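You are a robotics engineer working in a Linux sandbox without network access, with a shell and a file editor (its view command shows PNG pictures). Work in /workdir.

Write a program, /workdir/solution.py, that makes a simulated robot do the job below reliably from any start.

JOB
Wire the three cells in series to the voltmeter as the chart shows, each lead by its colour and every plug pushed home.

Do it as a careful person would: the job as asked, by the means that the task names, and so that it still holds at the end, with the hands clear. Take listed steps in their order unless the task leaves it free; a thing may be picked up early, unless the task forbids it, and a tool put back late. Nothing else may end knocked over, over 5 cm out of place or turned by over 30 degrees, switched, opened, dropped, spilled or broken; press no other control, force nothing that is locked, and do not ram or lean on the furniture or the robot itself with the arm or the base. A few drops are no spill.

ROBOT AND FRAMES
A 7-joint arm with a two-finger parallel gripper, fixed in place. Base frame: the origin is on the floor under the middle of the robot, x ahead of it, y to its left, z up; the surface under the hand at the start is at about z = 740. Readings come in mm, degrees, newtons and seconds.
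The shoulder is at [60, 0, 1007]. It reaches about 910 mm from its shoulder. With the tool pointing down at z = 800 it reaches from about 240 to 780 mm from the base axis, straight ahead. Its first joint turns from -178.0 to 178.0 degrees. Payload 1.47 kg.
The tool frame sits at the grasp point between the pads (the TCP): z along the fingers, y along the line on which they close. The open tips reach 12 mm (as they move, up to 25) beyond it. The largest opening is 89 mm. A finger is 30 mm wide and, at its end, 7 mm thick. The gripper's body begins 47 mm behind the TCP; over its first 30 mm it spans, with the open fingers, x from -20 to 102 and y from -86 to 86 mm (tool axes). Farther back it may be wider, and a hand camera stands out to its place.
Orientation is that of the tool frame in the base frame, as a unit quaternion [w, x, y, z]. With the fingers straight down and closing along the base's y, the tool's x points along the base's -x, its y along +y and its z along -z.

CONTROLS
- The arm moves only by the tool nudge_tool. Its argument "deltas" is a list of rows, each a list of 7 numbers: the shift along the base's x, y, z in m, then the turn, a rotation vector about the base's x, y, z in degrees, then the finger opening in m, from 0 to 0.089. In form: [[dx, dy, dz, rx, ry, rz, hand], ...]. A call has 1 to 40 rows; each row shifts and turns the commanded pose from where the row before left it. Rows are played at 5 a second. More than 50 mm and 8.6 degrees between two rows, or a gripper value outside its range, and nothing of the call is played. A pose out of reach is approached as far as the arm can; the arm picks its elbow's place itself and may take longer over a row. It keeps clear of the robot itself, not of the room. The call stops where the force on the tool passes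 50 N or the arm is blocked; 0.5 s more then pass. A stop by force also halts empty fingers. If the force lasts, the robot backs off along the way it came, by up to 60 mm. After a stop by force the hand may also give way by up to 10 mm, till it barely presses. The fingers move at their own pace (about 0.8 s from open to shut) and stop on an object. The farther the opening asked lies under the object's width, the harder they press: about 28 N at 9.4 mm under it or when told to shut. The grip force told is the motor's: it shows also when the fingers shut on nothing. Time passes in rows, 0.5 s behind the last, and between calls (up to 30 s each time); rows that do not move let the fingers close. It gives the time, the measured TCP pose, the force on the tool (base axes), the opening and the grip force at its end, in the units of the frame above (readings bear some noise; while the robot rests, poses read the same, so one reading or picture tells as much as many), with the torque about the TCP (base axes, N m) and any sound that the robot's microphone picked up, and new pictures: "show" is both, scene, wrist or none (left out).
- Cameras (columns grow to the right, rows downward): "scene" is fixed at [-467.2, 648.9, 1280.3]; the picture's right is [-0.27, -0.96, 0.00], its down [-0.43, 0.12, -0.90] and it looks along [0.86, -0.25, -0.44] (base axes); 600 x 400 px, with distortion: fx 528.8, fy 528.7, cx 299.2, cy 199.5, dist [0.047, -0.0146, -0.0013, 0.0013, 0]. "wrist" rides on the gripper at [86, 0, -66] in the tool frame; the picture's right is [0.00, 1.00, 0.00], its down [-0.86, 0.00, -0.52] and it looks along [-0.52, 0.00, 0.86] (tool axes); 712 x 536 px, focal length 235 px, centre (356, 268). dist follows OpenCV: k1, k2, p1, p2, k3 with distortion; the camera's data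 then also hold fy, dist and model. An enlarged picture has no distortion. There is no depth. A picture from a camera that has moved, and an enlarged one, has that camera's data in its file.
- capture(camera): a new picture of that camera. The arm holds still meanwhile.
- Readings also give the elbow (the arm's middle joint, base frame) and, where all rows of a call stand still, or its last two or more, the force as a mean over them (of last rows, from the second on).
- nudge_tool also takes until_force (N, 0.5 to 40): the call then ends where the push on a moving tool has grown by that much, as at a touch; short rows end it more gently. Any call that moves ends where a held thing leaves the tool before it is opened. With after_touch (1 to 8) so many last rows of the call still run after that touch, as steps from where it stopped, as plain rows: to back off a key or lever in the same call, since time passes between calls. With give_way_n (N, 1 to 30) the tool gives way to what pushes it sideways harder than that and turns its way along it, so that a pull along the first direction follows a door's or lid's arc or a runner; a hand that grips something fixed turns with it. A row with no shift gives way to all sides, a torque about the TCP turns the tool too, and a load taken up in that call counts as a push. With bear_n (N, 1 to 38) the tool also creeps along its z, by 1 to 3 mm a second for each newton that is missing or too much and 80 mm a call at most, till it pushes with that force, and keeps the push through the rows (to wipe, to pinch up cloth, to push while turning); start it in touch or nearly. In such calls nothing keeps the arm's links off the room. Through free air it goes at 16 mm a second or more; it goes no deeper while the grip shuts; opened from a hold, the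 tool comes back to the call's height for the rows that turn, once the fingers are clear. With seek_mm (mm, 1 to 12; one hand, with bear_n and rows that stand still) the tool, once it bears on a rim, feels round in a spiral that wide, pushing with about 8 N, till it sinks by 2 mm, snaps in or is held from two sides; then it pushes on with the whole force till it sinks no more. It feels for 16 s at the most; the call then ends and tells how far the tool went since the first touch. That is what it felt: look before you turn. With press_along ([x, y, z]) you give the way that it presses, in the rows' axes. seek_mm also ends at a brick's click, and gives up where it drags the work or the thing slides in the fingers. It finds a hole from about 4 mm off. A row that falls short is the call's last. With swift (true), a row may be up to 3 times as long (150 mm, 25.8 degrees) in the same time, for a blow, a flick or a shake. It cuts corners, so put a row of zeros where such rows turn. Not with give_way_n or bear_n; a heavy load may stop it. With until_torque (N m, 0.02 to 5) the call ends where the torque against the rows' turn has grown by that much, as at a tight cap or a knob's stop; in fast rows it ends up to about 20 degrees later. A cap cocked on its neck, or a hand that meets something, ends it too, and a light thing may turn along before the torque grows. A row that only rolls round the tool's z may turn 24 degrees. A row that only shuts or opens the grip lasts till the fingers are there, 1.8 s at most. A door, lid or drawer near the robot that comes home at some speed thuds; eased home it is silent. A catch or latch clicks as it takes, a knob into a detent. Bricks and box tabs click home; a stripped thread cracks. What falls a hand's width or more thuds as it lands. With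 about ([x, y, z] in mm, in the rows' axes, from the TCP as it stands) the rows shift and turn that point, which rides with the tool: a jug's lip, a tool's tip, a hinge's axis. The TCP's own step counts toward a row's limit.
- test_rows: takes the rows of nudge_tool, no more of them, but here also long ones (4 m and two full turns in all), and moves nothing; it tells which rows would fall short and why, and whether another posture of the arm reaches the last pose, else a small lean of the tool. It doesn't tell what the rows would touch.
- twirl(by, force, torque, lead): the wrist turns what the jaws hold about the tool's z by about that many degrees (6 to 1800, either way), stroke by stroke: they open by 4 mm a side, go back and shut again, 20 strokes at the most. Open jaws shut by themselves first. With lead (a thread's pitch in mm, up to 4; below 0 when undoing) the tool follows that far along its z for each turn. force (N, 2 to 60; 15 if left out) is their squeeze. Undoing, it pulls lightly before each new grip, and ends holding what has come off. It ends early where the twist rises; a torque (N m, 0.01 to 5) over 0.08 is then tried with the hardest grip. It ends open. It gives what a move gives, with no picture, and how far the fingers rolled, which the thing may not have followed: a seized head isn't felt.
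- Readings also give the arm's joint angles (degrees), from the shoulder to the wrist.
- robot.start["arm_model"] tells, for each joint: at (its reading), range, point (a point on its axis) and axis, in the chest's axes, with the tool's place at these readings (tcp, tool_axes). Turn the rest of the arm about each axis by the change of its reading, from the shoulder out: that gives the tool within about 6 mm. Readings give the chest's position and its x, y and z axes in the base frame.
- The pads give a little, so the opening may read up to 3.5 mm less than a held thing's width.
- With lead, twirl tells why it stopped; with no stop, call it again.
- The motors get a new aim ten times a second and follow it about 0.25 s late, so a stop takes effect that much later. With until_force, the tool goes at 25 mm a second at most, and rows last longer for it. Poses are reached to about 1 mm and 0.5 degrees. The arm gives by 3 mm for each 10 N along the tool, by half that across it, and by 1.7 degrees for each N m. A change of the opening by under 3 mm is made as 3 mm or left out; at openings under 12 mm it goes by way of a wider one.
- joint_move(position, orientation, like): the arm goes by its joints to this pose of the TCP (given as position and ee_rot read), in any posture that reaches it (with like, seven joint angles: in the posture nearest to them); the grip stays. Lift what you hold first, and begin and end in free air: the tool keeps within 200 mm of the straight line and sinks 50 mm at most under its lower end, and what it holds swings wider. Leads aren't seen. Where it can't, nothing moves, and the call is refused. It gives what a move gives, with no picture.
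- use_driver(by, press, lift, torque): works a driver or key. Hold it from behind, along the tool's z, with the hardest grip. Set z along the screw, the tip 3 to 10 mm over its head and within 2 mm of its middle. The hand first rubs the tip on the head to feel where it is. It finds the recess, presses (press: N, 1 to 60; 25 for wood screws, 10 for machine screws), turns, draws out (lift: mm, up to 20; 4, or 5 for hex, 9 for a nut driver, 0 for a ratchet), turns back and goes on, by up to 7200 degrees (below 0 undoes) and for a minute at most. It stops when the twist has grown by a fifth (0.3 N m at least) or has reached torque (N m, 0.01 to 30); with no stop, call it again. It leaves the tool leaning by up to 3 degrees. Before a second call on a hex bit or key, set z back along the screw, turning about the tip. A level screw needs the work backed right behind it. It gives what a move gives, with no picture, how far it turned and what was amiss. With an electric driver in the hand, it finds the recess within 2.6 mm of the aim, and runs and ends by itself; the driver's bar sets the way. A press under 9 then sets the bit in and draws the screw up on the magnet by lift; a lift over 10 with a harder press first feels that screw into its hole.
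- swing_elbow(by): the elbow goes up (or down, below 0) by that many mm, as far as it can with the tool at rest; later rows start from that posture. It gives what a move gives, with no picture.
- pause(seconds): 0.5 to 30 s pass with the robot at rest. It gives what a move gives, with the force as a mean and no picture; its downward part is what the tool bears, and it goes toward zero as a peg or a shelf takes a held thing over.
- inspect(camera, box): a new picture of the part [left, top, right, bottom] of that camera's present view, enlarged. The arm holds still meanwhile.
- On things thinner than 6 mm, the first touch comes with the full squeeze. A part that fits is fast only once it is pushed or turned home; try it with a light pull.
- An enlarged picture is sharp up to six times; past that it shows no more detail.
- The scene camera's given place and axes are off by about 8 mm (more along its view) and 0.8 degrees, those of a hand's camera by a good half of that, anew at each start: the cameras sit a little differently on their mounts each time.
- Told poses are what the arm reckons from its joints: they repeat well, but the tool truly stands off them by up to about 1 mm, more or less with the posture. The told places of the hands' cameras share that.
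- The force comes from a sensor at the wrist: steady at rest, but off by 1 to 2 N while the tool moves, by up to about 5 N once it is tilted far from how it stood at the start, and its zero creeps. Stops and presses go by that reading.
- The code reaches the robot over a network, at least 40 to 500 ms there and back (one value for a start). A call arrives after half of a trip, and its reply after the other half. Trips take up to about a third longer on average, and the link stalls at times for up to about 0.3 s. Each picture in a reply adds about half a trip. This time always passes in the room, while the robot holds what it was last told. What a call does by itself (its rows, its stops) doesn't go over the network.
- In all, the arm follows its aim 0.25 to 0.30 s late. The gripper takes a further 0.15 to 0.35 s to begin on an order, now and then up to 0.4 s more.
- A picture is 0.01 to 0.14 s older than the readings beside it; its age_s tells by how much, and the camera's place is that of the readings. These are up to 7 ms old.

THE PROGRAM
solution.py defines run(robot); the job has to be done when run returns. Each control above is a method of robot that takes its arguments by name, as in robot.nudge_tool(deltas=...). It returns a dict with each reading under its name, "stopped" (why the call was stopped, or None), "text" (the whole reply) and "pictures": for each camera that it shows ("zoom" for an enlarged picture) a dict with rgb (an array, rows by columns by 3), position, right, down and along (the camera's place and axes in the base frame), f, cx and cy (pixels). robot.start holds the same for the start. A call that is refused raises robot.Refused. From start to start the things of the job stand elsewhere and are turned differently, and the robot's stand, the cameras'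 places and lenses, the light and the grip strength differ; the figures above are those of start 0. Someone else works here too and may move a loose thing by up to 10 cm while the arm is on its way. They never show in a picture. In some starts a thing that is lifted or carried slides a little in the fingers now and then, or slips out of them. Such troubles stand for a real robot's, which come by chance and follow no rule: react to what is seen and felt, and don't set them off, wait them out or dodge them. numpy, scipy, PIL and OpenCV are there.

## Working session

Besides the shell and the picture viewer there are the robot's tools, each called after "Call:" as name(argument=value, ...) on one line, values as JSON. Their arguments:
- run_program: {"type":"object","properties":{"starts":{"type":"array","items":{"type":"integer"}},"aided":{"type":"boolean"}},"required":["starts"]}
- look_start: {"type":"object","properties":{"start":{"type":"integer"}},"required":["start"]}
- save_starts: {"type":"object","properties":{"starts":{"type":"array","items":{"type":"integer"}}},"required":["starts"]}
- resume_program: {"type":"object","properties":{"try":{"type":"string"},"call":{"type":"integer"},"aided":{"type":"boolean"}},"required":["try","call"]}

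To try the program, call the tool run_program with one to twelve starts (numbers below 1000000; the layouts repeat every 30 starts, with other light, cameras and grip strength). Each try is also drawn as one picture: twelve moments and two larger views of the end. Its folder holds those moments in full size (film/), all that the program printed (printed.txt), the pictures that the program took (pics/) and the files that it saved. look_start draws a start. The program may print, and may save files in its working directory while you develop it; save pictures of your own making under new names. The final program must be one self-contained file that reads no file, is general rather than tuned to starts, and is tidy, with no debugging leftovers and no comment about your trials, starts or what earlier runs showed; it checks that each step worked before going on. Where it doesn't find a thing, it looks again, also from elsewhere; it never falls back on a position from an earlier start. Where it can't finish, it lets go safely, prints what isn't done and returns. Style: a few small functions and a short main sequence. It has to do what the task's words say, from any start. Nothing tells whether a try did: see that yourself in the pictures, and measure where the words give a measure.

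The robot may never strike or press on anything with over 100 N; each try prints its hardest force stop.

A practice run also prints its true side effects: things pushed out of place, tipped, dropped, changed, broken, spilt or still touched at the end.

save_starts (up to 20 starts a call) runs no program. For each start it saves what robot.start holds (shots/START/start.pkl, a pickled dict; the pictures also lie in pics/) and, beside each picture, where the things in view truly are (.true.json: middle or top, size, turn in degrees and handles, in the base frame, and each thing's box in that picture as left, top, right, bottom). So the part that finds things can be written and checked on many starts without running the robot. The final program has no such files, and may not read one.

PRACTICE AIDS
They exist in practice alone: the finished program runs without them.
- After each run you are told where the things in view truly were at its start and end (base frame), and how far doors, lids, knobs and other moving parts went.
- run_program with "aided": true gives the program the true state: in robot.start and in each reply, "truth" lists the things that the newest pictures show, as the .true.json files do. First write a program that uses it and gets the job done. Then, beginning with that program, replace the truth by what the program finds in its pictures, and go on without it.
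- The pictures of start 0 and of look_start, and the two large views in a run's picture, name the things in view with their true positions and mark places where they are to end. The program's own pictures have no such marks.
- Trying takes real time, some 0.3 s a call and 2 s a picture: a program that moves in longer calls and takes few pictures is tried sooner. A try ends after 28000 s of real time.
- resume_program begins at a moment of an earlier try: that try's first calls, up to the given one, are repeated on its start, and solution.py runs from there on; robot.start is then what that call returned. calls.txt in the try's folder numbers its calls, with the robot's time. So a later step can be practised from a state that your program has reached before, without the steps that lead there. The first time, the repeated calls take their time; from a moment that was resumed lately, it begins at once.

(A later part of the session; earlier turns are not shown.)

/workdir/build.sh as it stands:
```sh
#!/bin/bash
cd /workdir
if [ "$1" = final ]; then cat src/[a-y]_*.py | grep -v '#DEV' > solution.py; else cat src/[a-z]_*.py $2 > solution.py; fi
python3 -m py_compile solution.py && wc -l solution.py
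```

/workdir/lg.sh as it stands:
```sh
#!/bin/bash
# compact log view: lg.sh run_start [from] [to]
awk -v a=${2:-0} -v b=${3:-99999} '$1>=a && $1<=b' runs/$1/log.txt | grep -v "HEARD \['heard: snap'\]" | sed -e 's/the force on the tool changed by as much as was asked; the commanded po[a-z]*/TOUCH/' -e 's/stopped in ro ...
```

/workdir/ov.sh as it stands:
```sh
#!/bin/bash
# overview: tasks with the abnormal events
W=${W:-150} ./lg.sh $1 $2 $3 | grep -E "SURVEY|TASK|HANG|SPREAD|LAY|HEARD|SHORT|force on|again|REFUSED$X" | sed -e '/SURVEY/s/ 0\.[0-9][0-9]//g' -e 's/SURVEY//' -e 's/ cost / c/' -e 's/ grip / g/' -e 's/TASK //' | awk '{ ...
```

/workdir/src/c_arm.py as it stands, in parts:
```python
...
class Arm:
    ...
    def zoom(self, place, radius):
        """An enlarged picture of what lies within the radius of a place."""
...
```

```bash
cd /workdir && ./ov.sh 035_start229; W=200 ./lg.sh 035_start229 6 25 | grep -v "swing like"; ./build.sh dev; ./ov.sh 033_start183 | cut -c1-130
```

```text
6  2 5 bla(13,-83,111) bla(588,-68,-1) blu(180,-10,93) yel(-247,-91,-6) yel(-151,-87,13)
6  blue [280. -9.] side 1 -> Zn3 seat c7.04 g0
12  HEARD ['heard: pop']
12  SPREAD 194 1
31  2 5 bla(8,-71,99) bla(587,-69,-1) blu(194,-47,-1) yel(-247,-91,-7) yel(-151,-87,14)
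31  blue [194. -47.] side 1 -> Cu2 seat c0.53 g0.12
57  2 4 bla(8,-71,99) bla(588,-69,-1) yel(-247,-91,-6) yel(-151,-87,13)
57  black [8. -71.] flip side -1 -> Zn1 lay c-1.93 g0.00
65  LAY [-0. -181. 30.5] -180.00
75  2 4 bla(1,-188,0) bla(587,-69,8) yel(-247,-91,-6) yel(-151,-87,14)
75  yellow [-247. -91.] side -1 -> Cu1 seat c0.41 g0.34
82  SPREAD 140 -1
102  2 3 bla(1,-188,-1) bla(587,-69,7) yel(149,-90,-12)
102  yellow [149. -90.] side -1 -> Zn2 seat c0.35 g0.08
127  2 2 bla(1,-188,1) bla(587,-69,7)
127  black [587. -69.] side 1 -> COM seat c0.08 g0.00
152  2 1 bla(0,-189,1)
152  black [0. -189.] side -1 -> Zn1 seat c0.42 g0.03
 6 412s SURVEY 2 5 bla(13,-83,111) 0.73 bla(588,-68,-1) 0.74 blu(180,-10,93) 0.61 yel(-247,-91,-6) 0.68 yel(-151,-87,13) 0.66
 6 412s opts Zn3:s+7.0 Cu1:s-12.4 Zn2:s-12.6 COM:s+24.1 Zn1:f-28.1 Cu2:s-inf Cu2:f-inf Zn1:s-inf
 6 412s TASK blue [280. -9.] side 1 -> Zn3 seat cost 7.04 grip 0
 11 427s grip 14.00 [1.5, -2.2, 0.2] [0.6 0. -0.1]
 12 433s HEARD ['heard: pop']
 12 433s unplugged 14.00 ['heard: pop']
 12 433s bring side 1
 12 433s SPREAD 194 1
 17 472s held blue edge -2.5 pin 3.5 fill 52 fit 0.85 p -0.4 reach 0.0 y -0.1 z -0.3 true None None o 14.00 J [44 13 -11 123 2 49 166]
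 20 478s hole Zn3 0.36 -0.43 0.75
 21 481s aim [-0.3 6. -0. ]
 22 484s poke [-0.2 -11.1 0.7] [-0.8 -2.9 -1.1]
 23 487s move row 11: TOUCH left [15.9 17.3 -0.3] F [-0.9, -0.3, -1.4] J [44 24 -10 118 15 25 158] o 14.00 
 23 487s push 22 [280.9 -25.7 69.5] [-0.4 -0.8 -1.4] True
1288 solution.py
26  2 11 bla(-82,-11,8) bla(568,89,8) blu(128,-165,9) blu(247,-148,8) red(231,-72,-25) red(339,-123,-25) yel(
26  yellow [506. -93.] side 1 -> Zn2 lay c-5.62 g0.21
34  SPREAD 555 1
36  LAY [645. -107. 30.5] 0.00
46  2 10 bla(-82,-11,8) bla(568,90,8) blu(128,-165,9) blu(247,-148,8) red(231,-72,-24) red(339,-123,-25) yel
46  red [231. -72.] side -1 -> Cu3 seat c0.25 g0.14
53  SPREAD 435 1
73  2 8 bla(-82,-11,9) bla(568,90,8) blu(128,-164,13) blu(241,-137,14) red(447,-84,11) yel(553,-89,-17) yel(
73  red [447. -84.] side 1 -> V+ seat c1.47 g1.36
84  LAY [420. -157. 30.5] 0.00
97  3 10 bla(-82,-11,8) bla(568,89,8) blu(128,-164,13) blu(241,-137,14) red(424,-143,-24) yel(554,-89,-18) y
97  red [424. -143.] side 1 -> V+ seat c0.78 g0.69
141  LAY [380. -157. 30.5] 0.00
151  2 8 bla(-82,-11,8) bla(569,90,8) blu(127,-164,14) blu(241,-138,14) red(388,-137,-12) yel(554,-89,-18) ye
151  red [388. -137.] side 1 -> V+ seat c0.63 g0.53
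176  2 7 bla(-82,-11,8) bla(569,91,8) blu(128,-164,14) blu(241,-138,13) yel(554,-89,-18) yel(648,-90,1)
176  blue [241. -138.] side 1 -> Zn3 seat c0.59 g0.23
184  SPREAD 194 1
203  2 5 bla(-82,-11,8) bla(569,90,8) blu(182,-98,7) yel(554,-89,-18) yel(648,-90,2)
203  blue [182. -98.] side -1 -> Cu2 seat c1.06 g0.72
228  2 4 bla(-82,-11,8) bla(569,90,8) yel(554,-89,-18) yel(648,-90,2)
228  yellow [648. -90.] side 1 -> Zn2 seat c0.11 g0.00
235  SPREAD 54 -1
241  LAY [100. -107. 30.5] 0.00
251  2 4 bla(-82,-11,7) bla(568,90,9) yel(56,-75,-31) yel(103,-91,9)
251  yellow [103. -91.] side -1 -> Zn2 seat c0.15 g0.04
258  SPREAD 54 -1
286  2 3 bla(-82,-11,8) bla(568,91,7) yel(41,-93,8)
286  yellow [41. -93.] side -1 -> Cu1 seat c0.21 g0.17
311  2 2 bla(-82,-11,9) bla(568,88,8)
311  black [-82. -11.] cord side -1 -> Zn1 lay c5.16 g0.16
317  LAY [-20. -140. 29.] 6.27
327  2 2 bla(-24,-86,1) bla(569,90,7)
327  black [-24. -86.] side -1 -> Zn1 seat c0.07 g0.00
352  2 1 bla(569,90,8)
352  black [569. 90.] cord side 1 -> COM lay c5.64 g0.64
358  LAY [500. -190. 29.] -4.13
368  2 1 bla(521,-67,3)
368  black [521. -67.] side 1 -> COM seat c0.07 g0.00
```

```bash
cd /workdir && W=170 ./lg.sh 033_start183 73 176 | grep -v "swing like\|opts\|SURVEY\|bring\|aim" | cut -c1-150; W=170 ./lg.sh 033_start183 228 242 | grep -v "swing like\|opts\|SURVEY\|bring"
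```

```text
 73 216s TASK red [447. -84.] side 1 -> V+ seat cost 1.47 grip 1.36
 77 226s hover 0.86 roll 0 [3.7 2.4 0. ] 1.59 clutter 1.86
 80 232s grip 14.10 [0.0, 0.1, 0.3] [0.4 0.3 0. ]
 84 239s held red edge -2.1 pin 4.9 fill 59 fit 0.85 p 7.6 reach 0.0 y -0.4 z 1.6 true None None o 14.10 J [37 19 -17 116 4 50 153]
 84 239s LAY [420. -157. 30.5] 0.00
 86 246s move row 9: TOUCH left [-0. 0.7 -0.9] F [0.5, 0.0, 0.3] J [30 16 -7 139 33 14 127] o 14.10 
 97 273s TASK red [424. -143.] side 1 -> V+ seat cost 0.78 grip 0.69
101 284s hover 0.81 roll 45 [-1.8 1.8 2.9] 0.81 clutter 0.30
104 291s grip 15.20 [0.4, 0.2, 0.6] [0.5 -0.9 -0.4]
108 298s held red edge -6.2 pin 1.1 fill 37 fit 0.70 p -9.6 reach 0.0 y -0.9 z -7.0 true None None o 15.20 J [31 19 -10 116 1 50 155]
111 303s hole V+ -0.21 -0.71 0.78
113 306s move row 6: TOUCH left [10.1 11.7 0.4] F [0.1, 0.1, -0.1] J [20 23 5 123 30 13 131] o 15.20 
113 306s poke [0.1 3. 0.9] [0. 0.1 -0.1]
117 313s held red edge -7.5 pin 1.5 fill 30 fit 0.71 p -8.1 reach 3.0 y -2.7 z -8.0 true None None o 15.20 J [32 18 -11 116 2 50 154]
120 318s hole V+ -0.13 -0.74 0.68
122 322s move row 8: TOUCH left [8.3 7.7 0.4] F [-0.7, -0.6, 0.3] J [21 23 4 123 30 14 131] o 15.20 
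122 322s poke [-0.3 -0.2 -0.1] [-0.1 -0.9 0.3]
126 328s held red edge -6.8 pin 1.1 fill 34 fit 0.71 p -9.4 reach 2.8 y -1.9 z -7.6 true None None o 15.20 J [33 19 -13 116 2 50 154]
129 333s hole V+ -0.22 -0.90 0.61
131 337s move row 8: TOUCH left [8.7 9. 0.2] F [-0.5, -0.5, 0.1] J [22 23 4 123 33 13 129] o 15.20 
131 337s poke [-0.4 0.1 2. ] [-0. -0.7 0.1]
135 343s held red edge -6.2 pin 1.1 fill 37 fit 0.71 p -9.2 reach 2.9 y -1.6 z -7.0 true None None o 15.20 J [35 19 -14 116 3 50 154]
138 348s hole V+ -0.21 -0.90 0.63
140 352s move row 8: TOUCH left [8.4 8.8 -0. ] F [-0.6, -0.3, 0.3] J [23 23 2 123 33 14 129] o 14.80 
140 352s poke [-0.6 0.4 -0.3] [-0.2 -0.6 0.3]
141 354s LAY [380. -157. 30.5] 0.00
143 362s move row 6: TOUCH left [-0.3 -0.8 -4.5] F [0.0, 0.1, 0.8] J [29 13 -1 143 28 10 135] o 14.80 
151 384s TASK red [388. -137.] side 1 -> V+ seat cost 0.63 grip 0.53
155 393s hover 0.78 roll 45 [-0.7 2. 2.9] -0.49 clutter 0.26
158 400s grip 14.80 [1.2, -0.2, 2.2] [-0.1 0.5 0.2]
162 408s held red edge -5.0 pin 2.4 fill 44 fit 0.81 p -3.8 reach 0.0 y -2.1 z -4.3 true None None o 14.40 J [32 19 -11 116 2 50 156]
165 413s hole V+ -0.11 -0.71 0.80
167 417s poke [-0.5 -8.5 -0. ] [-1.2 -7.7 3.5]
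168 420s move row 11: TOUCH left [17.3 18.6 1.4] F [-0.2, -2.2, 0.0] J [27 27 -3 115 19 23 144] o 14.40 
168 420s push 22 [434.4 -30.2 69.6] [1.4 -1.7 0. ] True
176 441s TASK blue [241. -138.] side 1 -> Zn3 seat cost 0.59 grip 0.23
228 586s TASK yellow [648. -90.] side 1 -> Zn2 seat cost 0.11 grip 0.00
232 596s hover 0.86 roll 0 [0.3 3.7 0. ] -0.74 clutter 0.67
235 603s grip 14.10 [0.1, 0.3, 0.4] [-0. -0.6 -0.6]
235 603s SPREAD 54 -1
241 662s held yellow edge -2.7 pin 5.2 fill 57 fit 0.85 p 8.6 reach 0.0 y 0.0 z 1.3 true None None o 14.10 J [24 15 32 124 -9 49 -162]
241 662s LAY [100. -107. 30.5] 0.00
```

Call:
run_program(starts=[189,190,191,192,193,194,195,196,197,198,200,289])

```text
start 189: the program ran to its end; ended at 765 s after 283 calls; force stops 0; side effects: none; picture: runs/036_start189/film.png
truly, at the start (base frame, mm): yellow test lead middle [421.0, 189.0, 743.0]; yellow banana plug middle [486.0, 266.0, 747.0], turned -77.0 degrees; yellow banana plug middle [513.0, 149.0, 747.0], turned -77.0 degrees; blue test lead middle [151.0, 532.0, 743.0]; blue banana plug middle [185.0, 635.0, 747.0], turned -60.0 degrees; blue banana plug middle [244.0, 531.0, 747.0], turned -60.0 degrees; red test lead middle [268.0, 294.0, 744.0]; red banana plug middle [324.0, 379.0, 747.0], turned -70.0 degrees; red banana plug middle [364.0, 266.0, 747.0], turned -70.0 degrees; black test lead middle [280.0, 265.0, 743.0]; black banana plug middle [119.0, 583.0, 747.0], turned -41.0 degrees; black banana plug middle [620.0, 153.0, 747.0], turned -41.0 degrees
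truly, at the end (base frame, mm): yellow test lead middle [252.0, 448.0, 761.0]; yellow banana plug middle [335.0, 472.0, 786.0], turned -45.0 degrees; blue test lead middle [359.0, 340.0, 763.0]; blue banana plug middle [373.0, 434.0, 786.0], turned -45.0 degrees; blue banana plug middle [434.0, 373.0, 786.0], turned -45.0 degrees; red test lead middle [453.0, 246.0, 762.0]; red banana plug middle [472.0, 335.0, 786.0], turned -45.0 degrees; red banana plug middle [543.0, 263.0, 786.0], turned -45.0 degrees; black test lead middle [305.0, 309.0, 751.0]; black banana plug middle [582.0, 225.0, 786.0], turned -45.0 degrees; wiring chart middle [614.0, 566.0, 873.0], turned -46.0 degrees
rounds 10 0.2 0.0 -0.2 0.0 0.0 0.0 0.2 -0.2
All eight plugs are home.

start 190: the program ran to its end; ended at 791 s after 277 calls; force stops 0; side effects: none; picture: runs/036_start190/film.png
truly, at the start (base frame, mm): yellow test lead middle [400.0, 199.0, 743.0]; yellow banana plug middle [462.0, 278.0, 747.0], turned -75.0 degrees; yellow banana plug middle [494.0, 162.0, 747.0], turned -75.0 degrees; blue test lead middle [262.0, 369.0, 744.0]; blue banana plug middle [271.0, 469.0, 747.0], turned -42.0 degrees; blue banana plug middle [360.0, 388.0, 747.0], turned -42.0 degrees; red test lead middle [274.0, 320.0, 743.0]; red banana plug middle [316.0, 411.0, 747.0], turned -61.0 degrees; red banana plug middle [375.0, 306.0, 747.0], turned -61.0 degrees; black test lead middle [251.0, 290.0, 742.0]; black banana plug middle [92.0, 608.0, 747.0], turned -41.0 degrees; black banana plug middle [587.0, 171.0, 747.0], turned -41.0 degrees
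truly, at the end (base frame, mm): yellow test lead middle [250.0, 449.0, 762.0]; yellow banana plug middle [274.0, 533.0, 786.0], turned -45.0 degrees; yellow banana plug middle [335.0, 472.0, 786.0], turned -45.0 degrees; blue test lead middle [348.0, 349.0, 765.0]; blue banana plug middle [373.0, 434.0, 786.0], turned -45.0 degrees; blue banana plug middle [434.0, 373.0, 786.0], turned -45.0 degrees; red test lead middle [453.0, 246.0, 763.0]; red banana plug middle [472.0, 335.0, 786.0], turned -45.0 degrees; red banana plug middle [543.0, 263.0, 786.0], turned -45.0 degrees; black test lead middle [271.0, 283.0, 751.0]; black banana plug middle [236.0, 571.0, 786.0], turned -45.0 degrees; black banana plug middle [582.0, 225.0, 786.0], turned -45.0 degrees
rounds 10 0.0 0.0 0.0 0.0 -0.2 -0.2 0.0 -0.2
All eight plugs are home.

start 191: the program ran to its end; ended at 872 s after 346 calls; force stops 0; side effects: none; picture: runs/036_start191/film.png
truly, at the start (base frame, mm): yellow test lead middle [621.0, 158.0, 743.0]; yellow banana plug middle [640.0, 257.0, 747.0], turned -48.0 degrees; yellow banana plug middle [721.0, 168.0, 747.0], turned -48.0 degrees; blue test lead middle [267.0, 442.0, 743.0]; blue banana plug middle [305.0, 535.0, 747.0], turned -59.0 degrees; blue banana plug middle [368.0, 433.0, 747.0], turned -59.0 degrees; red test lead middle [389.0, 414.0, 743.0]; red banana plug middle [411.0, 512.0, 747.0], turned -49.0 degrees; red banana plug middle [489.0, 421.0, 747.0], turned -49.0 degrees; black test lead middle [454.0, 292.0, 742.0]; black banana plug middle [352.0, 633.0, 747.0], turned -51.0 degrees; black banana plug middle [765.0, 119.0, 747.0], turned -51.0 degrees
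truly, at the end (base frame, mm): yellow test lead middle [392.0, 449.0, 762.0]; yellow banana plug middle [415.0, 533.0, 786.0], turned -45.0 degrees; yellow banana plug middle [476.0, 472.0, 786.0], turned -45.0 degrees; blue test lead middle [489.0, 348.0, 766.0]; blue banana plug middle [514.0, 434.0, 786.0], turned -45.0 degrees; blue banana plug middle [575.0, 373.0, 786.0], turned -45.0 degrees; red test lead middle [594.0, 247.0, 763.0]; red banana plug middle [613.0, 335.0, 786.0], turned -45.0 degrees; red banana plug middle [685.0, 263.0, 786.0], turned -45.0 degrees; black test lead middle [438.0, 279.0, 751.0]; black banana plug middle [723.0, 225.0, 786.0], turned -45.0 degrees
rounds 10 0.0 0.0 0.2 0.2 0.2 0.0 0.0 0.0
All eight plugs are home.

start 192: the program ran to its end; ended at 698 s after 257 calls; force stops 0; side effects: none; picture: runs/036_start192/film.png
truly, at the start (base frame, mm): yellow test lead middle [476.0, 115.0, 743.0]; yellow banana plug middle [510.0, 210.0, 747.0], turned -56.0 degrees; blue test lead middle [232.0, 461.0, 743.0]; blue banana plug middle [293.0, 541.0, 747.0], turned -74.0 degrees; blue banana plug middle [326.0, 425.0, 747.0], turned -74.0 degrees; red test lead middle [498.0, 213.0, 743.0]; red banana plug middle [515.0, 312.0, 747.0], turned -46.0 degrees; red banana plug middle [598.0, 226.0, 747.0], turned -46.0 degrees; black test lead middle [311.0, 257.0, 742.0]; black banana plug middle [216.0, 600.0, 747.0], turned -52.0 degrees
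truly, at the end (base frame, mm): yellow test lead middle [355.0, 414.0, 763.0]; yellow banana plug middle [380.0, 497.0, 786.0], turned -45.0 degrees; yellow banana plug middle [441.0, 437.0, 786.0], turned -45.0 degrees; blue test lead middle [455.0, 313.0, 764.0]; blue banana plug middle [479.0, 398.0, 786.0], turned -45.0 degrees; blue banana plug middle [540.0, 338.0, 786.0], turned -45.0 degrees; red test lead middle [558.0, 211.0, 764.0]; red banana plug middle [578.0, 299.0, 786.0], turned -45.0 degrees; red banana plug middle [649.0, 228.0, 786.0], turned -45.0 degrees; black test lead middle [363.0, 241.0, 748.0]; black banana plug middle [342.0, 536.0, 786.0], turned -45.0 degrees; black banana plug middle [688.0, 190.0, 786.0], turned -45.0 degrees
rounds 9 -0.1 0.0 -0.2 0.1 0.1 0.2 -0.0 -0.3
All eight plugs are home.

start 193: the program ran to its end; ended at 695 s after 266 calls; force stops 0; side effects: none; picture: runs/036_start193/film.png
truly, at the start (base frame, mm): yellow test lead middle [458.0, 121.0, 743.0]; yellow banana plug middle [481.0, 215.0, 747.0], turned -54.0 degrees; yellow banana plug middle [564.0, 126.0, 747.0], turned -54.0 degrees; blue test lead middle [191.0, 447.0, 743.0]; blue banana plug middle [199.0, 547.0, 747.0], turned -41.0 degrees; blue banana plug middle [290.0, 469.0, 747.0], turned -41.0 degrees; red test lead middle [332.0, 263.0, 743.0]; red banana plug middle [299.0, 361.0, 747.0], turned -14.0 degrees; red banana plug middle [401.0, 322.0, 747.0], turned -8.0 degrees; black test lead middle [268.0, 254.0, 742.0]; black banana plug middle [158.0, 604.0, 747.0], turned -47.0 degrees; black banana plug middle [597.0, 113.0, 747.0], turned -54.0 degrees
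truly, at the end (base frame, mm): yellow test lead middle [285.0, 414.0, 762.0]; yellow banana plug middle [309.0, 497.0, 786.0], turned -45.0 degrees; yellow banana plug middle [370.0, 437.0, 786.0], turned -45.0 degrees; blue test lead middle [386.0, 312.0, 763.0]; blue banana plug middle [408.0, 398.0, 786.0], turned -45.0 degrees; blue banana plug middle [469.0, 338.0, 786.0], turned -45.0 degrees; red test lead middle [489.0, 208.0, 765.0]; red banana plug middle [507.0, 299.0, 786.0], turned -45.0 degrees; red banana plug middle [579.0, 228.0, 786.0], turned -45.0 degrees; black test lead middle [296.0, 230.0, 747.0]; black banana plug middle [617.0, 190.0, 786.0], turned -45.0 degrees
rounds 9 -0.2 -0.5 0.0 0.0 0.0 0.0 0.0 -0.5
All eight plugs are home.

start 194: the program ran to its end; ended at 848 s after 307 calls; force stops 0; side effects: none; picture: runs/036_start194/film.png
truly, at the start (base frame, mm): yellow test lead middle [472.0, 275.0, 744.0]; yellow banana plug middle [453.0, 374.0, 747.0], turned -26.0 degrees; yellow banana plug middle [561.0, 321.0, 747.0], turned -26.0 degrees; blue test lead middle [237.0, 457.0, 743.0]; blue banana plug middle [261.0, 555.0, 747.0], turned -50.0 degrees; blue banana plug middle [338.0, 463.0, 747.0], turned -50.0 degrees; red test lead middle [429.0, 360.0, 743.0]; red banana plug middle [442.0, 460.0, 747.0], turned -44.0 degrees; red banana plug middle [528.0, 376.0, 747.0], turned -44.0 degrees; black test lead middle [421.0, 369.0, 744.0]; black banana plug middle [339.0, 714.0, 747.0], turned -48.0 degrees; black banana plug middle [782.0, 225.0, 747.0], turned -48.0 degrees
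truly, at the end (base frame, mm): yellow test lead middle [355.0, 485.0, 763.0]; yellow banana plug middle [380.0, 568.0, 786.0], turned -45.0 degrees; yellow banana plug middle [441.0, 507.0, 786.0], turned -45.0 degrees; blue test lead middle [456.0, 383.0, 763.0]; blue banana plug middle [479.0, 469.0, 786.0], turned -45.0 degrees; blue banana plug middle [540.0, 408.0, 786.0], turned -45.0 degrees; red test lead middle [558.0, 282.0, 764.0]; red banana plug middle [578.0, 370.0, 786.0], turned -45.0 degrees; red banana plug middle [649.0, 299.0, 786.0], turned -45.0 degrees; black test lead middle [359.0, 328.0, 747.0]; black banana plug middle [342.0, 606.0, 786.0], turned -45.0 degrees; black banana plug middle [688.0, 260.0, 786.0], turned -45.0 degrees
rounds 12 0.0 0.0 -0.2 0.0 0.0 0.0 -0.2 -0.5
All eight plugs are home.

start 195: the program ran to its end; ended at 901 s after 314 calls; force stops 0; side effects: none; picture: runs/036_start195/film.png
truly, at the start (base frame, mm): yellow test lead middle [532.0, 130.0, 743.0]; yellow banana plug middle [606.0, 199.0, 747.0], turned -84.0 degrees; yellow banana plug middle [619.0, 79.0, 747.0], turned -84.0 degrees; blue test lead middle [282.0, 325.0, 746.0]; blue banana plug middle [327.0, 417.0, 747.0], turned -61.0 degrees; blue banana plug middle [379.0, 310.0, 747.0], turned -61.0 degrees; red test lead middle [504.0, 282.0, 743.0]; red banana plug middle [481.0, 380.0, 747.0], turned -23.0 degrees; red banana plug middle [592.0, 332.0, 747.0], turned -23.0 degrees; black test lead middle [413.0, 188.0, 742.0]; black banana plug middle [281.0, 519.0, 747.0], turned -46.0 degrees; black banana plug middle [737.0, 43.0, 747.0], turned -46.0 degrees
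truly, at the end (base frame, mm): yellow test lead middle [427.0, 412.0, 764.0]; yellow banana plug middle [451.0, 497.0, 786.0], turned -45.0 degrees; yellow banana plug middle [512.0, 437.0, 786.0], turned -45.0 degrees; blue test lead middle [526.0, 314.0, 762.0]; blue banana plug middle [550.0, 398.0, 786.0], turned -45.0 degrees; blue banana plug middle [611.0, 338.0, 786.0], turned -45.0 degrees; red test lead middle [629.0, 211.0, 762.0]; red banana plug middle [648.0, 299.0, 786.0], turned -45.0 degrees; red banana plug middle [720.0, 228.0, 786.0], turned -45.0 degrees; black test lead middle [442.0, 221.0, 747.0]; black banana plug middle [413.0, 536.0, 786.0], turned -45.0 degrees; black banana plug middle [758.0, 190.0, 786.0], turned -45.0 degrees
rounds 11 0.0 -0.2 0.0 0.1 0.0 -0.4 0.1 -0.0
All eight plugs are home.

start 196: the program ran to its end; ended at 654 s after 256 calls; force stops 0; side effects: none; picture: runs/036_start196/film.png
truly, at the start (base frame, mm): yellow test lead middle [481.0, 191.0, 746.0]; yellow banana plug middle [540.0, 275.0, 747.0], turned -70.0 degrees; yellow banana plug middle [574.0, 163.0, 747.0], turned -68.0 degrees; blue test lead middle [269.0, 452.0, 744.0]; blue banana plug middle [234.0, 545.0, 747.0], turned -17.0 degrees; blue banana plug middle [350.0, 514.0, 747.0], turned -17.0 degrees; red test lead middle [391.0, 322.0, 745.0]; red banana plug middle [353.0, 415.0, 747.0], turned -15.0 degrees; red banana plug middle [469.0, 384.0, 747.0], turned -14.0 degrees; black test lead middle [382.0, 343.0, 742.0]; black banana plug middle [290.0, 687.0, 747.0], turned -53.0 degrees; black banana plug middle [686.0, 159.0, 747.0], turned -53.0 degrees
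truly, at the end (base frame, mm): yellow test lead middle [356.0, 485.0, 762.0]; yellow banana plug middle [380.0, 568.0, 786.0], turned -45.0 degrees; yellow banana plug middle [441.0, 507.0, 786.0], turned -45.0 degrees; blue test lead middle [455.0, 384.0, 763.0]; blue banana plug middle [479.0, 469.0, 786.0], turned -45.0 degrees; blue banana plug middle [540.0, 408.0, 786.0], turned -45.0 degrees; red test lead middle [559.0, 279.0, 765.0]; red banana plug middle [578.0, 370.0, 786.0], turned -45.0 degrees; red banana plug middle [649.0, 299.0, 786.0], turned -45.0 degrees; black test lead middle [398.0, 331.0, 751.0]; black banana plug middle [342.0, 606.0, 786.0], turned -45.0 degrees; black banana plug middle [688.0, 261.0, 786.0], turned -45.0 degrees
rounds 9 0.0 -0.1 0.1 -0.0 0.1 0.0 -0.2 -0.1
All eight plugs are home.

start 197: the program ran to its end; ended at 807 s after 289 calls; force stops 0; side effects: none; picture: runs/036_start197/film.png
truly, at the start (base frame, mm): yellow test lead middle [380.0, 239.0, 743.0]; yellow banana plug middle [360.0, 340.0, 747.0], turned -23.0 degrees; yellow banana plug middle [466.0, 285.0, 747.0], turned -21.0 degrees; blue test lead middle [183.0, 399.0, 746.0]; blue banana plug middle [204.0, 498.0, 747.0], turned -48.0 degrees; blue banana plug middle [283.0, 408.0, 747.0], turned -47.0 degrees; red test lead middle [310.0, 405.0, 743.0]; red banana plug middle [277.0, 500.0, 747.0], turned -18.0 degrees; red banana plug middle [392.0, 463.0, 747.0], turned -18.0 degrees; black test lead middle [291.0, 291.0, 742.0]; black banana plug middle [166.0, 628.0, 747.0], turned -46.0 degrees; black banana plug middle [619.0, 148.0, 747.0], turned -47.0 degrees
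truly, at the end (base frame, mm): yellow test lead middle [287.0, 483.0, 761.0]; yellow banana plug middle [309.0, 568.0, 786.0], turned -45.0 degrees; yellow banana plug middle [370.0, 507.0, 786.0], turned -45.0 degrees; blue test lead middle [383.0, 384.0, 765.0]; blue banana plug middle [408.0, 469.0, 786.0], turned -45.0 degrees; blue banana plug middle [469.0, 408.0, 786.0], turned -45.0 degrees; red test lead middle [488.0, 282.0, 763.0]; red banana plug middle [507.0, 370.0, 786.0], turned -45.0 degrees; red banana plug middle [579.0, 299.0, 786.0], turned -45.0 degrees; black test lead middle [308.0, 303.0, 750.0]; black banana plug middle [271.0, 606.0, 786.0], turned -45.0 degrees; black banana plug middle [617.0, 260.0, 786.0], turned -45.0 degrees; wiring chart middle [635.0, 581.0, 873.0], turned -49.0 degrees
rounds 10 0.0 0.0 0.2 0.5 0.0 0.0 0.0 -0.2
All eight plugs are home.

start 198: the program ran to its end; ended at 691 s after 273 calls; force stops 0; side effects: none; picture: runs/036_start198/film.png
truly, at the start (base frame, mm): yellow test lead middle [399.0, 234.0, 745.0]; yellow banana plug middle [410.0, 336.0, 747.0], turned -41.0 degrees; yellow banana plug middle [496.0, 254.0, 747.0], turned -41.0 degrees; blue test lead middle [279.0, 428.0, 744.0]; blue banana plug middle [274.0, 511.0, 747.0], turned -48.0 degrees; blue banana plug middle [396.0, 456.0, 747.0], turned -52.0 degrees; red test lead middle [327.0, 380.0, 743.0]; red banana plug middle [310.0, 481.0, 747.0], turned -23.0 degrees; red banana plug middle [416.0, 425.0, 747.0], turned -27.0 degrees; black test lead middle [236.0, 343.0, 742.0]; black banana plug middle [44.0, 643.0, 747.0], turned -35.0 degrees; black banana plug middle [583.0, 262.0, 747.0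], turned -35.0 degrees
truly, at the end (base frame, mm): yellow test lead middle [251.0, 518.0, 763.0]; yellow banana plug middle [274.0, 603.0, 786.0], turned -45.0 degrees; yellow banana plug middle [335.0, 543.0, 786.0], turned -45.0 degrees; blue test lead middle [347.0, 420.0, 764.0]; blue banana plug middle [373.0, 505.0, 786.0], turned -45.0 degrees; blue banana plug middle [434.0, 444.0, 786.0], turned -45.0 degrees; red test lead middle [453.0, 317.0, 762.0]; red banana plug middle [472.0, 405.0, 786.0], turned -45.0 degrees; red banana plug middle [543.0, 334.0, 786.0], turned -45.0 degrees; black test lead middle [260.0, 338.0, 748.0]; black banana plug middle [236.0, 642.0, 786.0], turned -45.0 degrees; black banana plug middle [582.0, 296.0, 786.0], turned -45.0 degrees
rounds 10 -0.2 -0.6 0.2 0.0 0.0 -0.1 0.0 -0.4
All eight plugs are home.

start 200: the program ran to its end; ended at 964 s after 358 calls; force stops 0; side effects: none; picture: runs/036_start200/film.png
truly, at the start (base frame, mm): yellow test lead middle [461.0, 204.0, 744.0]; yellow banana plug middle [482.0, 302.0, 747.0], turned -49.0 degrees; yellow banana plug middle [561.0, 212.0, 747.0], turned -49.0 degrees; blue test lead middle [269.0, 509.0, 743.0]; blue banana plug middle [281.0, 609.0, 747.0], turned -43.0 degrees; blue banana plug middle [368.0, 527.0, 747.0], turned -43.0 degrees; red test lead middle [358.0, 377.0, 743.0]; red banana plug middle [368.0, 477.0, 747.0], turned -43.0 degrees; red banana plug middle [457.0, 396.0, 747.0], turned -43.0 degrees; black test lead middle [392.0, 301.0, 743.0]; black banana plug middle [226.0, 617.0, 747.0], turned -40.0 degrees; black banana plug middle [731.0, 191.0, 747.0], turned -40.0 degrees
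truly, at the end (base frame, mm): yellow test lead middle [332.0, 515.0, 773.0]; yellow banana plug middle [345.0, 603.0, 786.0], turned -103.0 degrees; yellow banana plug middle [405.0, 543.0, 786.0], turned 135.0 degrees; blue test lead middle [415.0, 422.0, 766.0]; blue banana plug middle [444.0, 504.0, 786.0], turned -45.0 degrees; blue banana plug middle [504.0, 444.0, 786.0], turned -43.0 degrees; red test lead middle [521.0, 313.0, 773.0]; red banana plug middle [543.0, 405.0, 786.0], turned -45.0 degrees; red banana plug middle [614.0, 334.0, 786.0], turned -45.0 degrees; black test lead middle [383.0, 378.0, 756.0]; black banana plug middle [306.0, 642.0, 786.0], turned -45.0 degrees; black banana plug middle [652.0, 296.0, 786.0], turned -45.0 degrees; wiring chart middle [680.0, 583.0, 873.0], turned -44.0 degrees
rounds 13 -0.5 -0.8 0.0 0.0 0.0 0.0 0.0 -0.2
All eight plugs are home.

start 289: the program ran to its end; ended at 756 s after 277 calls; force stops 0; side effects: none; picture: runs/036_start289/film.png
truly, at the start (base frame, mm): yellow test lead middle [462.0, 235.0, 743.0]; yellow banana plug middle [489.0, 332.0, 747.0], turned -52.0 degrees; yellow banana plug middle [563.0, 237.0, 747.0], turned -52.0 degrees; blue test lead middle [251.0, 369.0, 744.0]; blue banana plug middle [265.0, 469.0, 747.0], turned -42.0 degrees; blue banana plug middle [349.0, 386.0, 747.0], turned -42.0 degrees; red test lead middle [354.0, 262.0, 743.0]; red banana plug middle [402.0, 344.0, 747.0], turned -71.0 degrees; red banana plug middle [457.0, 237.0, 747.0], turned -70.0 degrees; black test lead middle [380.0, 216.0, 743.0]; black banana plug middle [245.0, 543.0, 747.0], turned -43.0 degrees; black banana plug middle [714.0, 78.0, 747.0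], turned -46.0 degrees
truly, at the end (base frame, mm): yellow test lead middle [356.0, 413.0, 763.0]; yellow banana plug middle [380.0, 497.0, 786.0], turned -45.0 degrees; yellow banana plug middle [441.0, 437.0, 786.0], turned -45.0 degrees; blue test lead middle [456.0, 316.0, 761.0]; blue banana plug middle [479.0, 398.0, 786.0], turned -45.0 degrees; blue banana plug middle [540.0, 338.0, 786.0], turned -45.0 degrees; red test lead middle [558.0, 211.0, 764.0]; red banana plug middle [578.0, 299.0, 786.0], turned -45.0 degrees; red banana plug middle [649.0, 228.0, 786.0], turned -45.0 degrees; black test lead middle [449.0, 225.0, 754.0]; black banana plug middle [342.0, 536.0, 786.0], turned 135.0 degrees; black banana plug middle [688.0, 190.0, 786.0], turned -45.0 degrees; wiring chart middle [730.0, 500.0, 873.0], turned -39.0 degrees
rounds 10 0.1 -0.1 -0.1 0.0 -0.1 -0.2 0.4 0.1
All eight plugs are home.
```

```bash
cd /workdir && cat > fin.py <<'EOF'
"""fin.py run ... : the four last zooms of each run, one row per run -> v/a.png"""
import sys,glob
from PIL import Image,ImageDraw
rows=[]
for run in sys.argv[1:]:
    fs=sorted(glob.glob(f'runs/{run}/pics/*zoom.png'),key=lambda f:int(f.split('/')[-1].split('_')[0]))[-4:]
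    rows.append((run,[Image.open(f).convert('RGB').rotate(0).resize((240,180),Image.LANCZOS) for f in fs]))
cols=1 if len(rows)<5 else 2
M=Image.new('RGB',(970*cols,184*((len(rows)+cols-1)//cols)))
for k,(run,ims) in enumerate(rows):
    for j,im in enumerate(ims): M.paste(im,(k%cols*970+j*240,k//cols*184))
    ImageDraw.Draw(M).text((k%cols*970+3,k//cols*184+3),run,fill=(255,0,255))
M.save('v/a.png')
EOF
python3 fin.py 036_start189 036_start191 036_start193 036_start200; ./ov.sh 036_start200 | cut -c1-140 | tail -32; grep -h "HEARD" runs/03[36]_*/log.txt | awk '{$1="";$2="";print}' | sort | uniq -c
```

```text
26  yellow [367. -128.] side 1 -> Cu1 lay c-5.83 g0.10
33  SPREAD 565 1
36  LAY [475. -107. 30.5] 0.00
46  2 10 bla(-34,-87,38) bla(615,-29,10) blu(8,-51,2) blu(129,-48,1) red(164,-84,2) red(284,-78,2) yel(476,-
46  red [284. -78.] side 1 -> V+ seat c0.07 g0.00
54  SPREAD 334 1
73  2 8 bla(-35,-87,36) bla(615,-29,10) blu(8,-51,2) blu(128,-48,1) red(307,-86,16) yel(476,-93,22) yel(525,
73  red [307. -86.] side 1 -> Cu3 seat c1.79 g1.56
77  red [307. -86.] cord side 1 -> Cu3 lay c0.23 g0.22
84  LAY [380. -140. 29.] 28.01
94  2 8 bla(-35,-87,36) bla(615,-29,10) blu(9,-51,1) blu(129,-48,2) red(360,-92,4) yel(480,-94,31) yel(535,-
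94  red [360. -92.] side 1 -> Cu3 seat c1.20 g0.99
138  LAY [340. -157. 30.5] 7.94
148  2 8 bla(-35,-87,36) bla(615,-29,9) blu(9,-51,1) blu(128,-48,1) red(336,-144,32) yel(480,-94,31) yel(535,
148  red [336. -144.] side 1 -> Cu3 seat c1.16 g0.80
173  2 7 bla(-35,-87,36) bla(615,-29,11) blu(8,-51,2) blu(129,-48,1) yel(480,-94,30) yel(535,-112,-70)
173  blue [8. -51.] side -1 -> Cu2 seat c0.13 g0.02
180  SPREAD 280 -1
200  2 8 bla(-34,-87,36) bla(615,-29,9) blu(301,-90,5) yel(480,-94,30) yel(535,-112,-69)
200  blue [301. -90.] side 1 -> Zn3 seat c1.95 g1.45
228  2 5 bla(-34,-87,36) bla(615,-29,9) yel(480,-94,30) yel(535,-112,-70)
228  yellow [535. -112.] side -1 -> Zn2 seat c0.93 g0.83
235  SPREAD 54 -1
255  2 3 bla(-13,-91,67) bla(463,-90,-111) yel(57,-117,17)
255  yellow [57. -117.] side -1 -> Cu1 seat c0.89 g0.81
280  2 2 bla(-13,-90,65) bla(462,-90,-112)
280  black [-13. -90.] side 1 -> Zn1 seat c1.63 g0.86
306  2 1 bla(462,-94,-118)
306  black [462. -94.] flip side 1 -> COM lay c7.65 g3.57
317  LAY [480. -181. 30.5] 180.00
327  2 1 bla(489,-186,-14)
327  black [489. -186.] side 1 -> COM seat c0.04 g0.00
    191   HEARD ['heard: snap']
```

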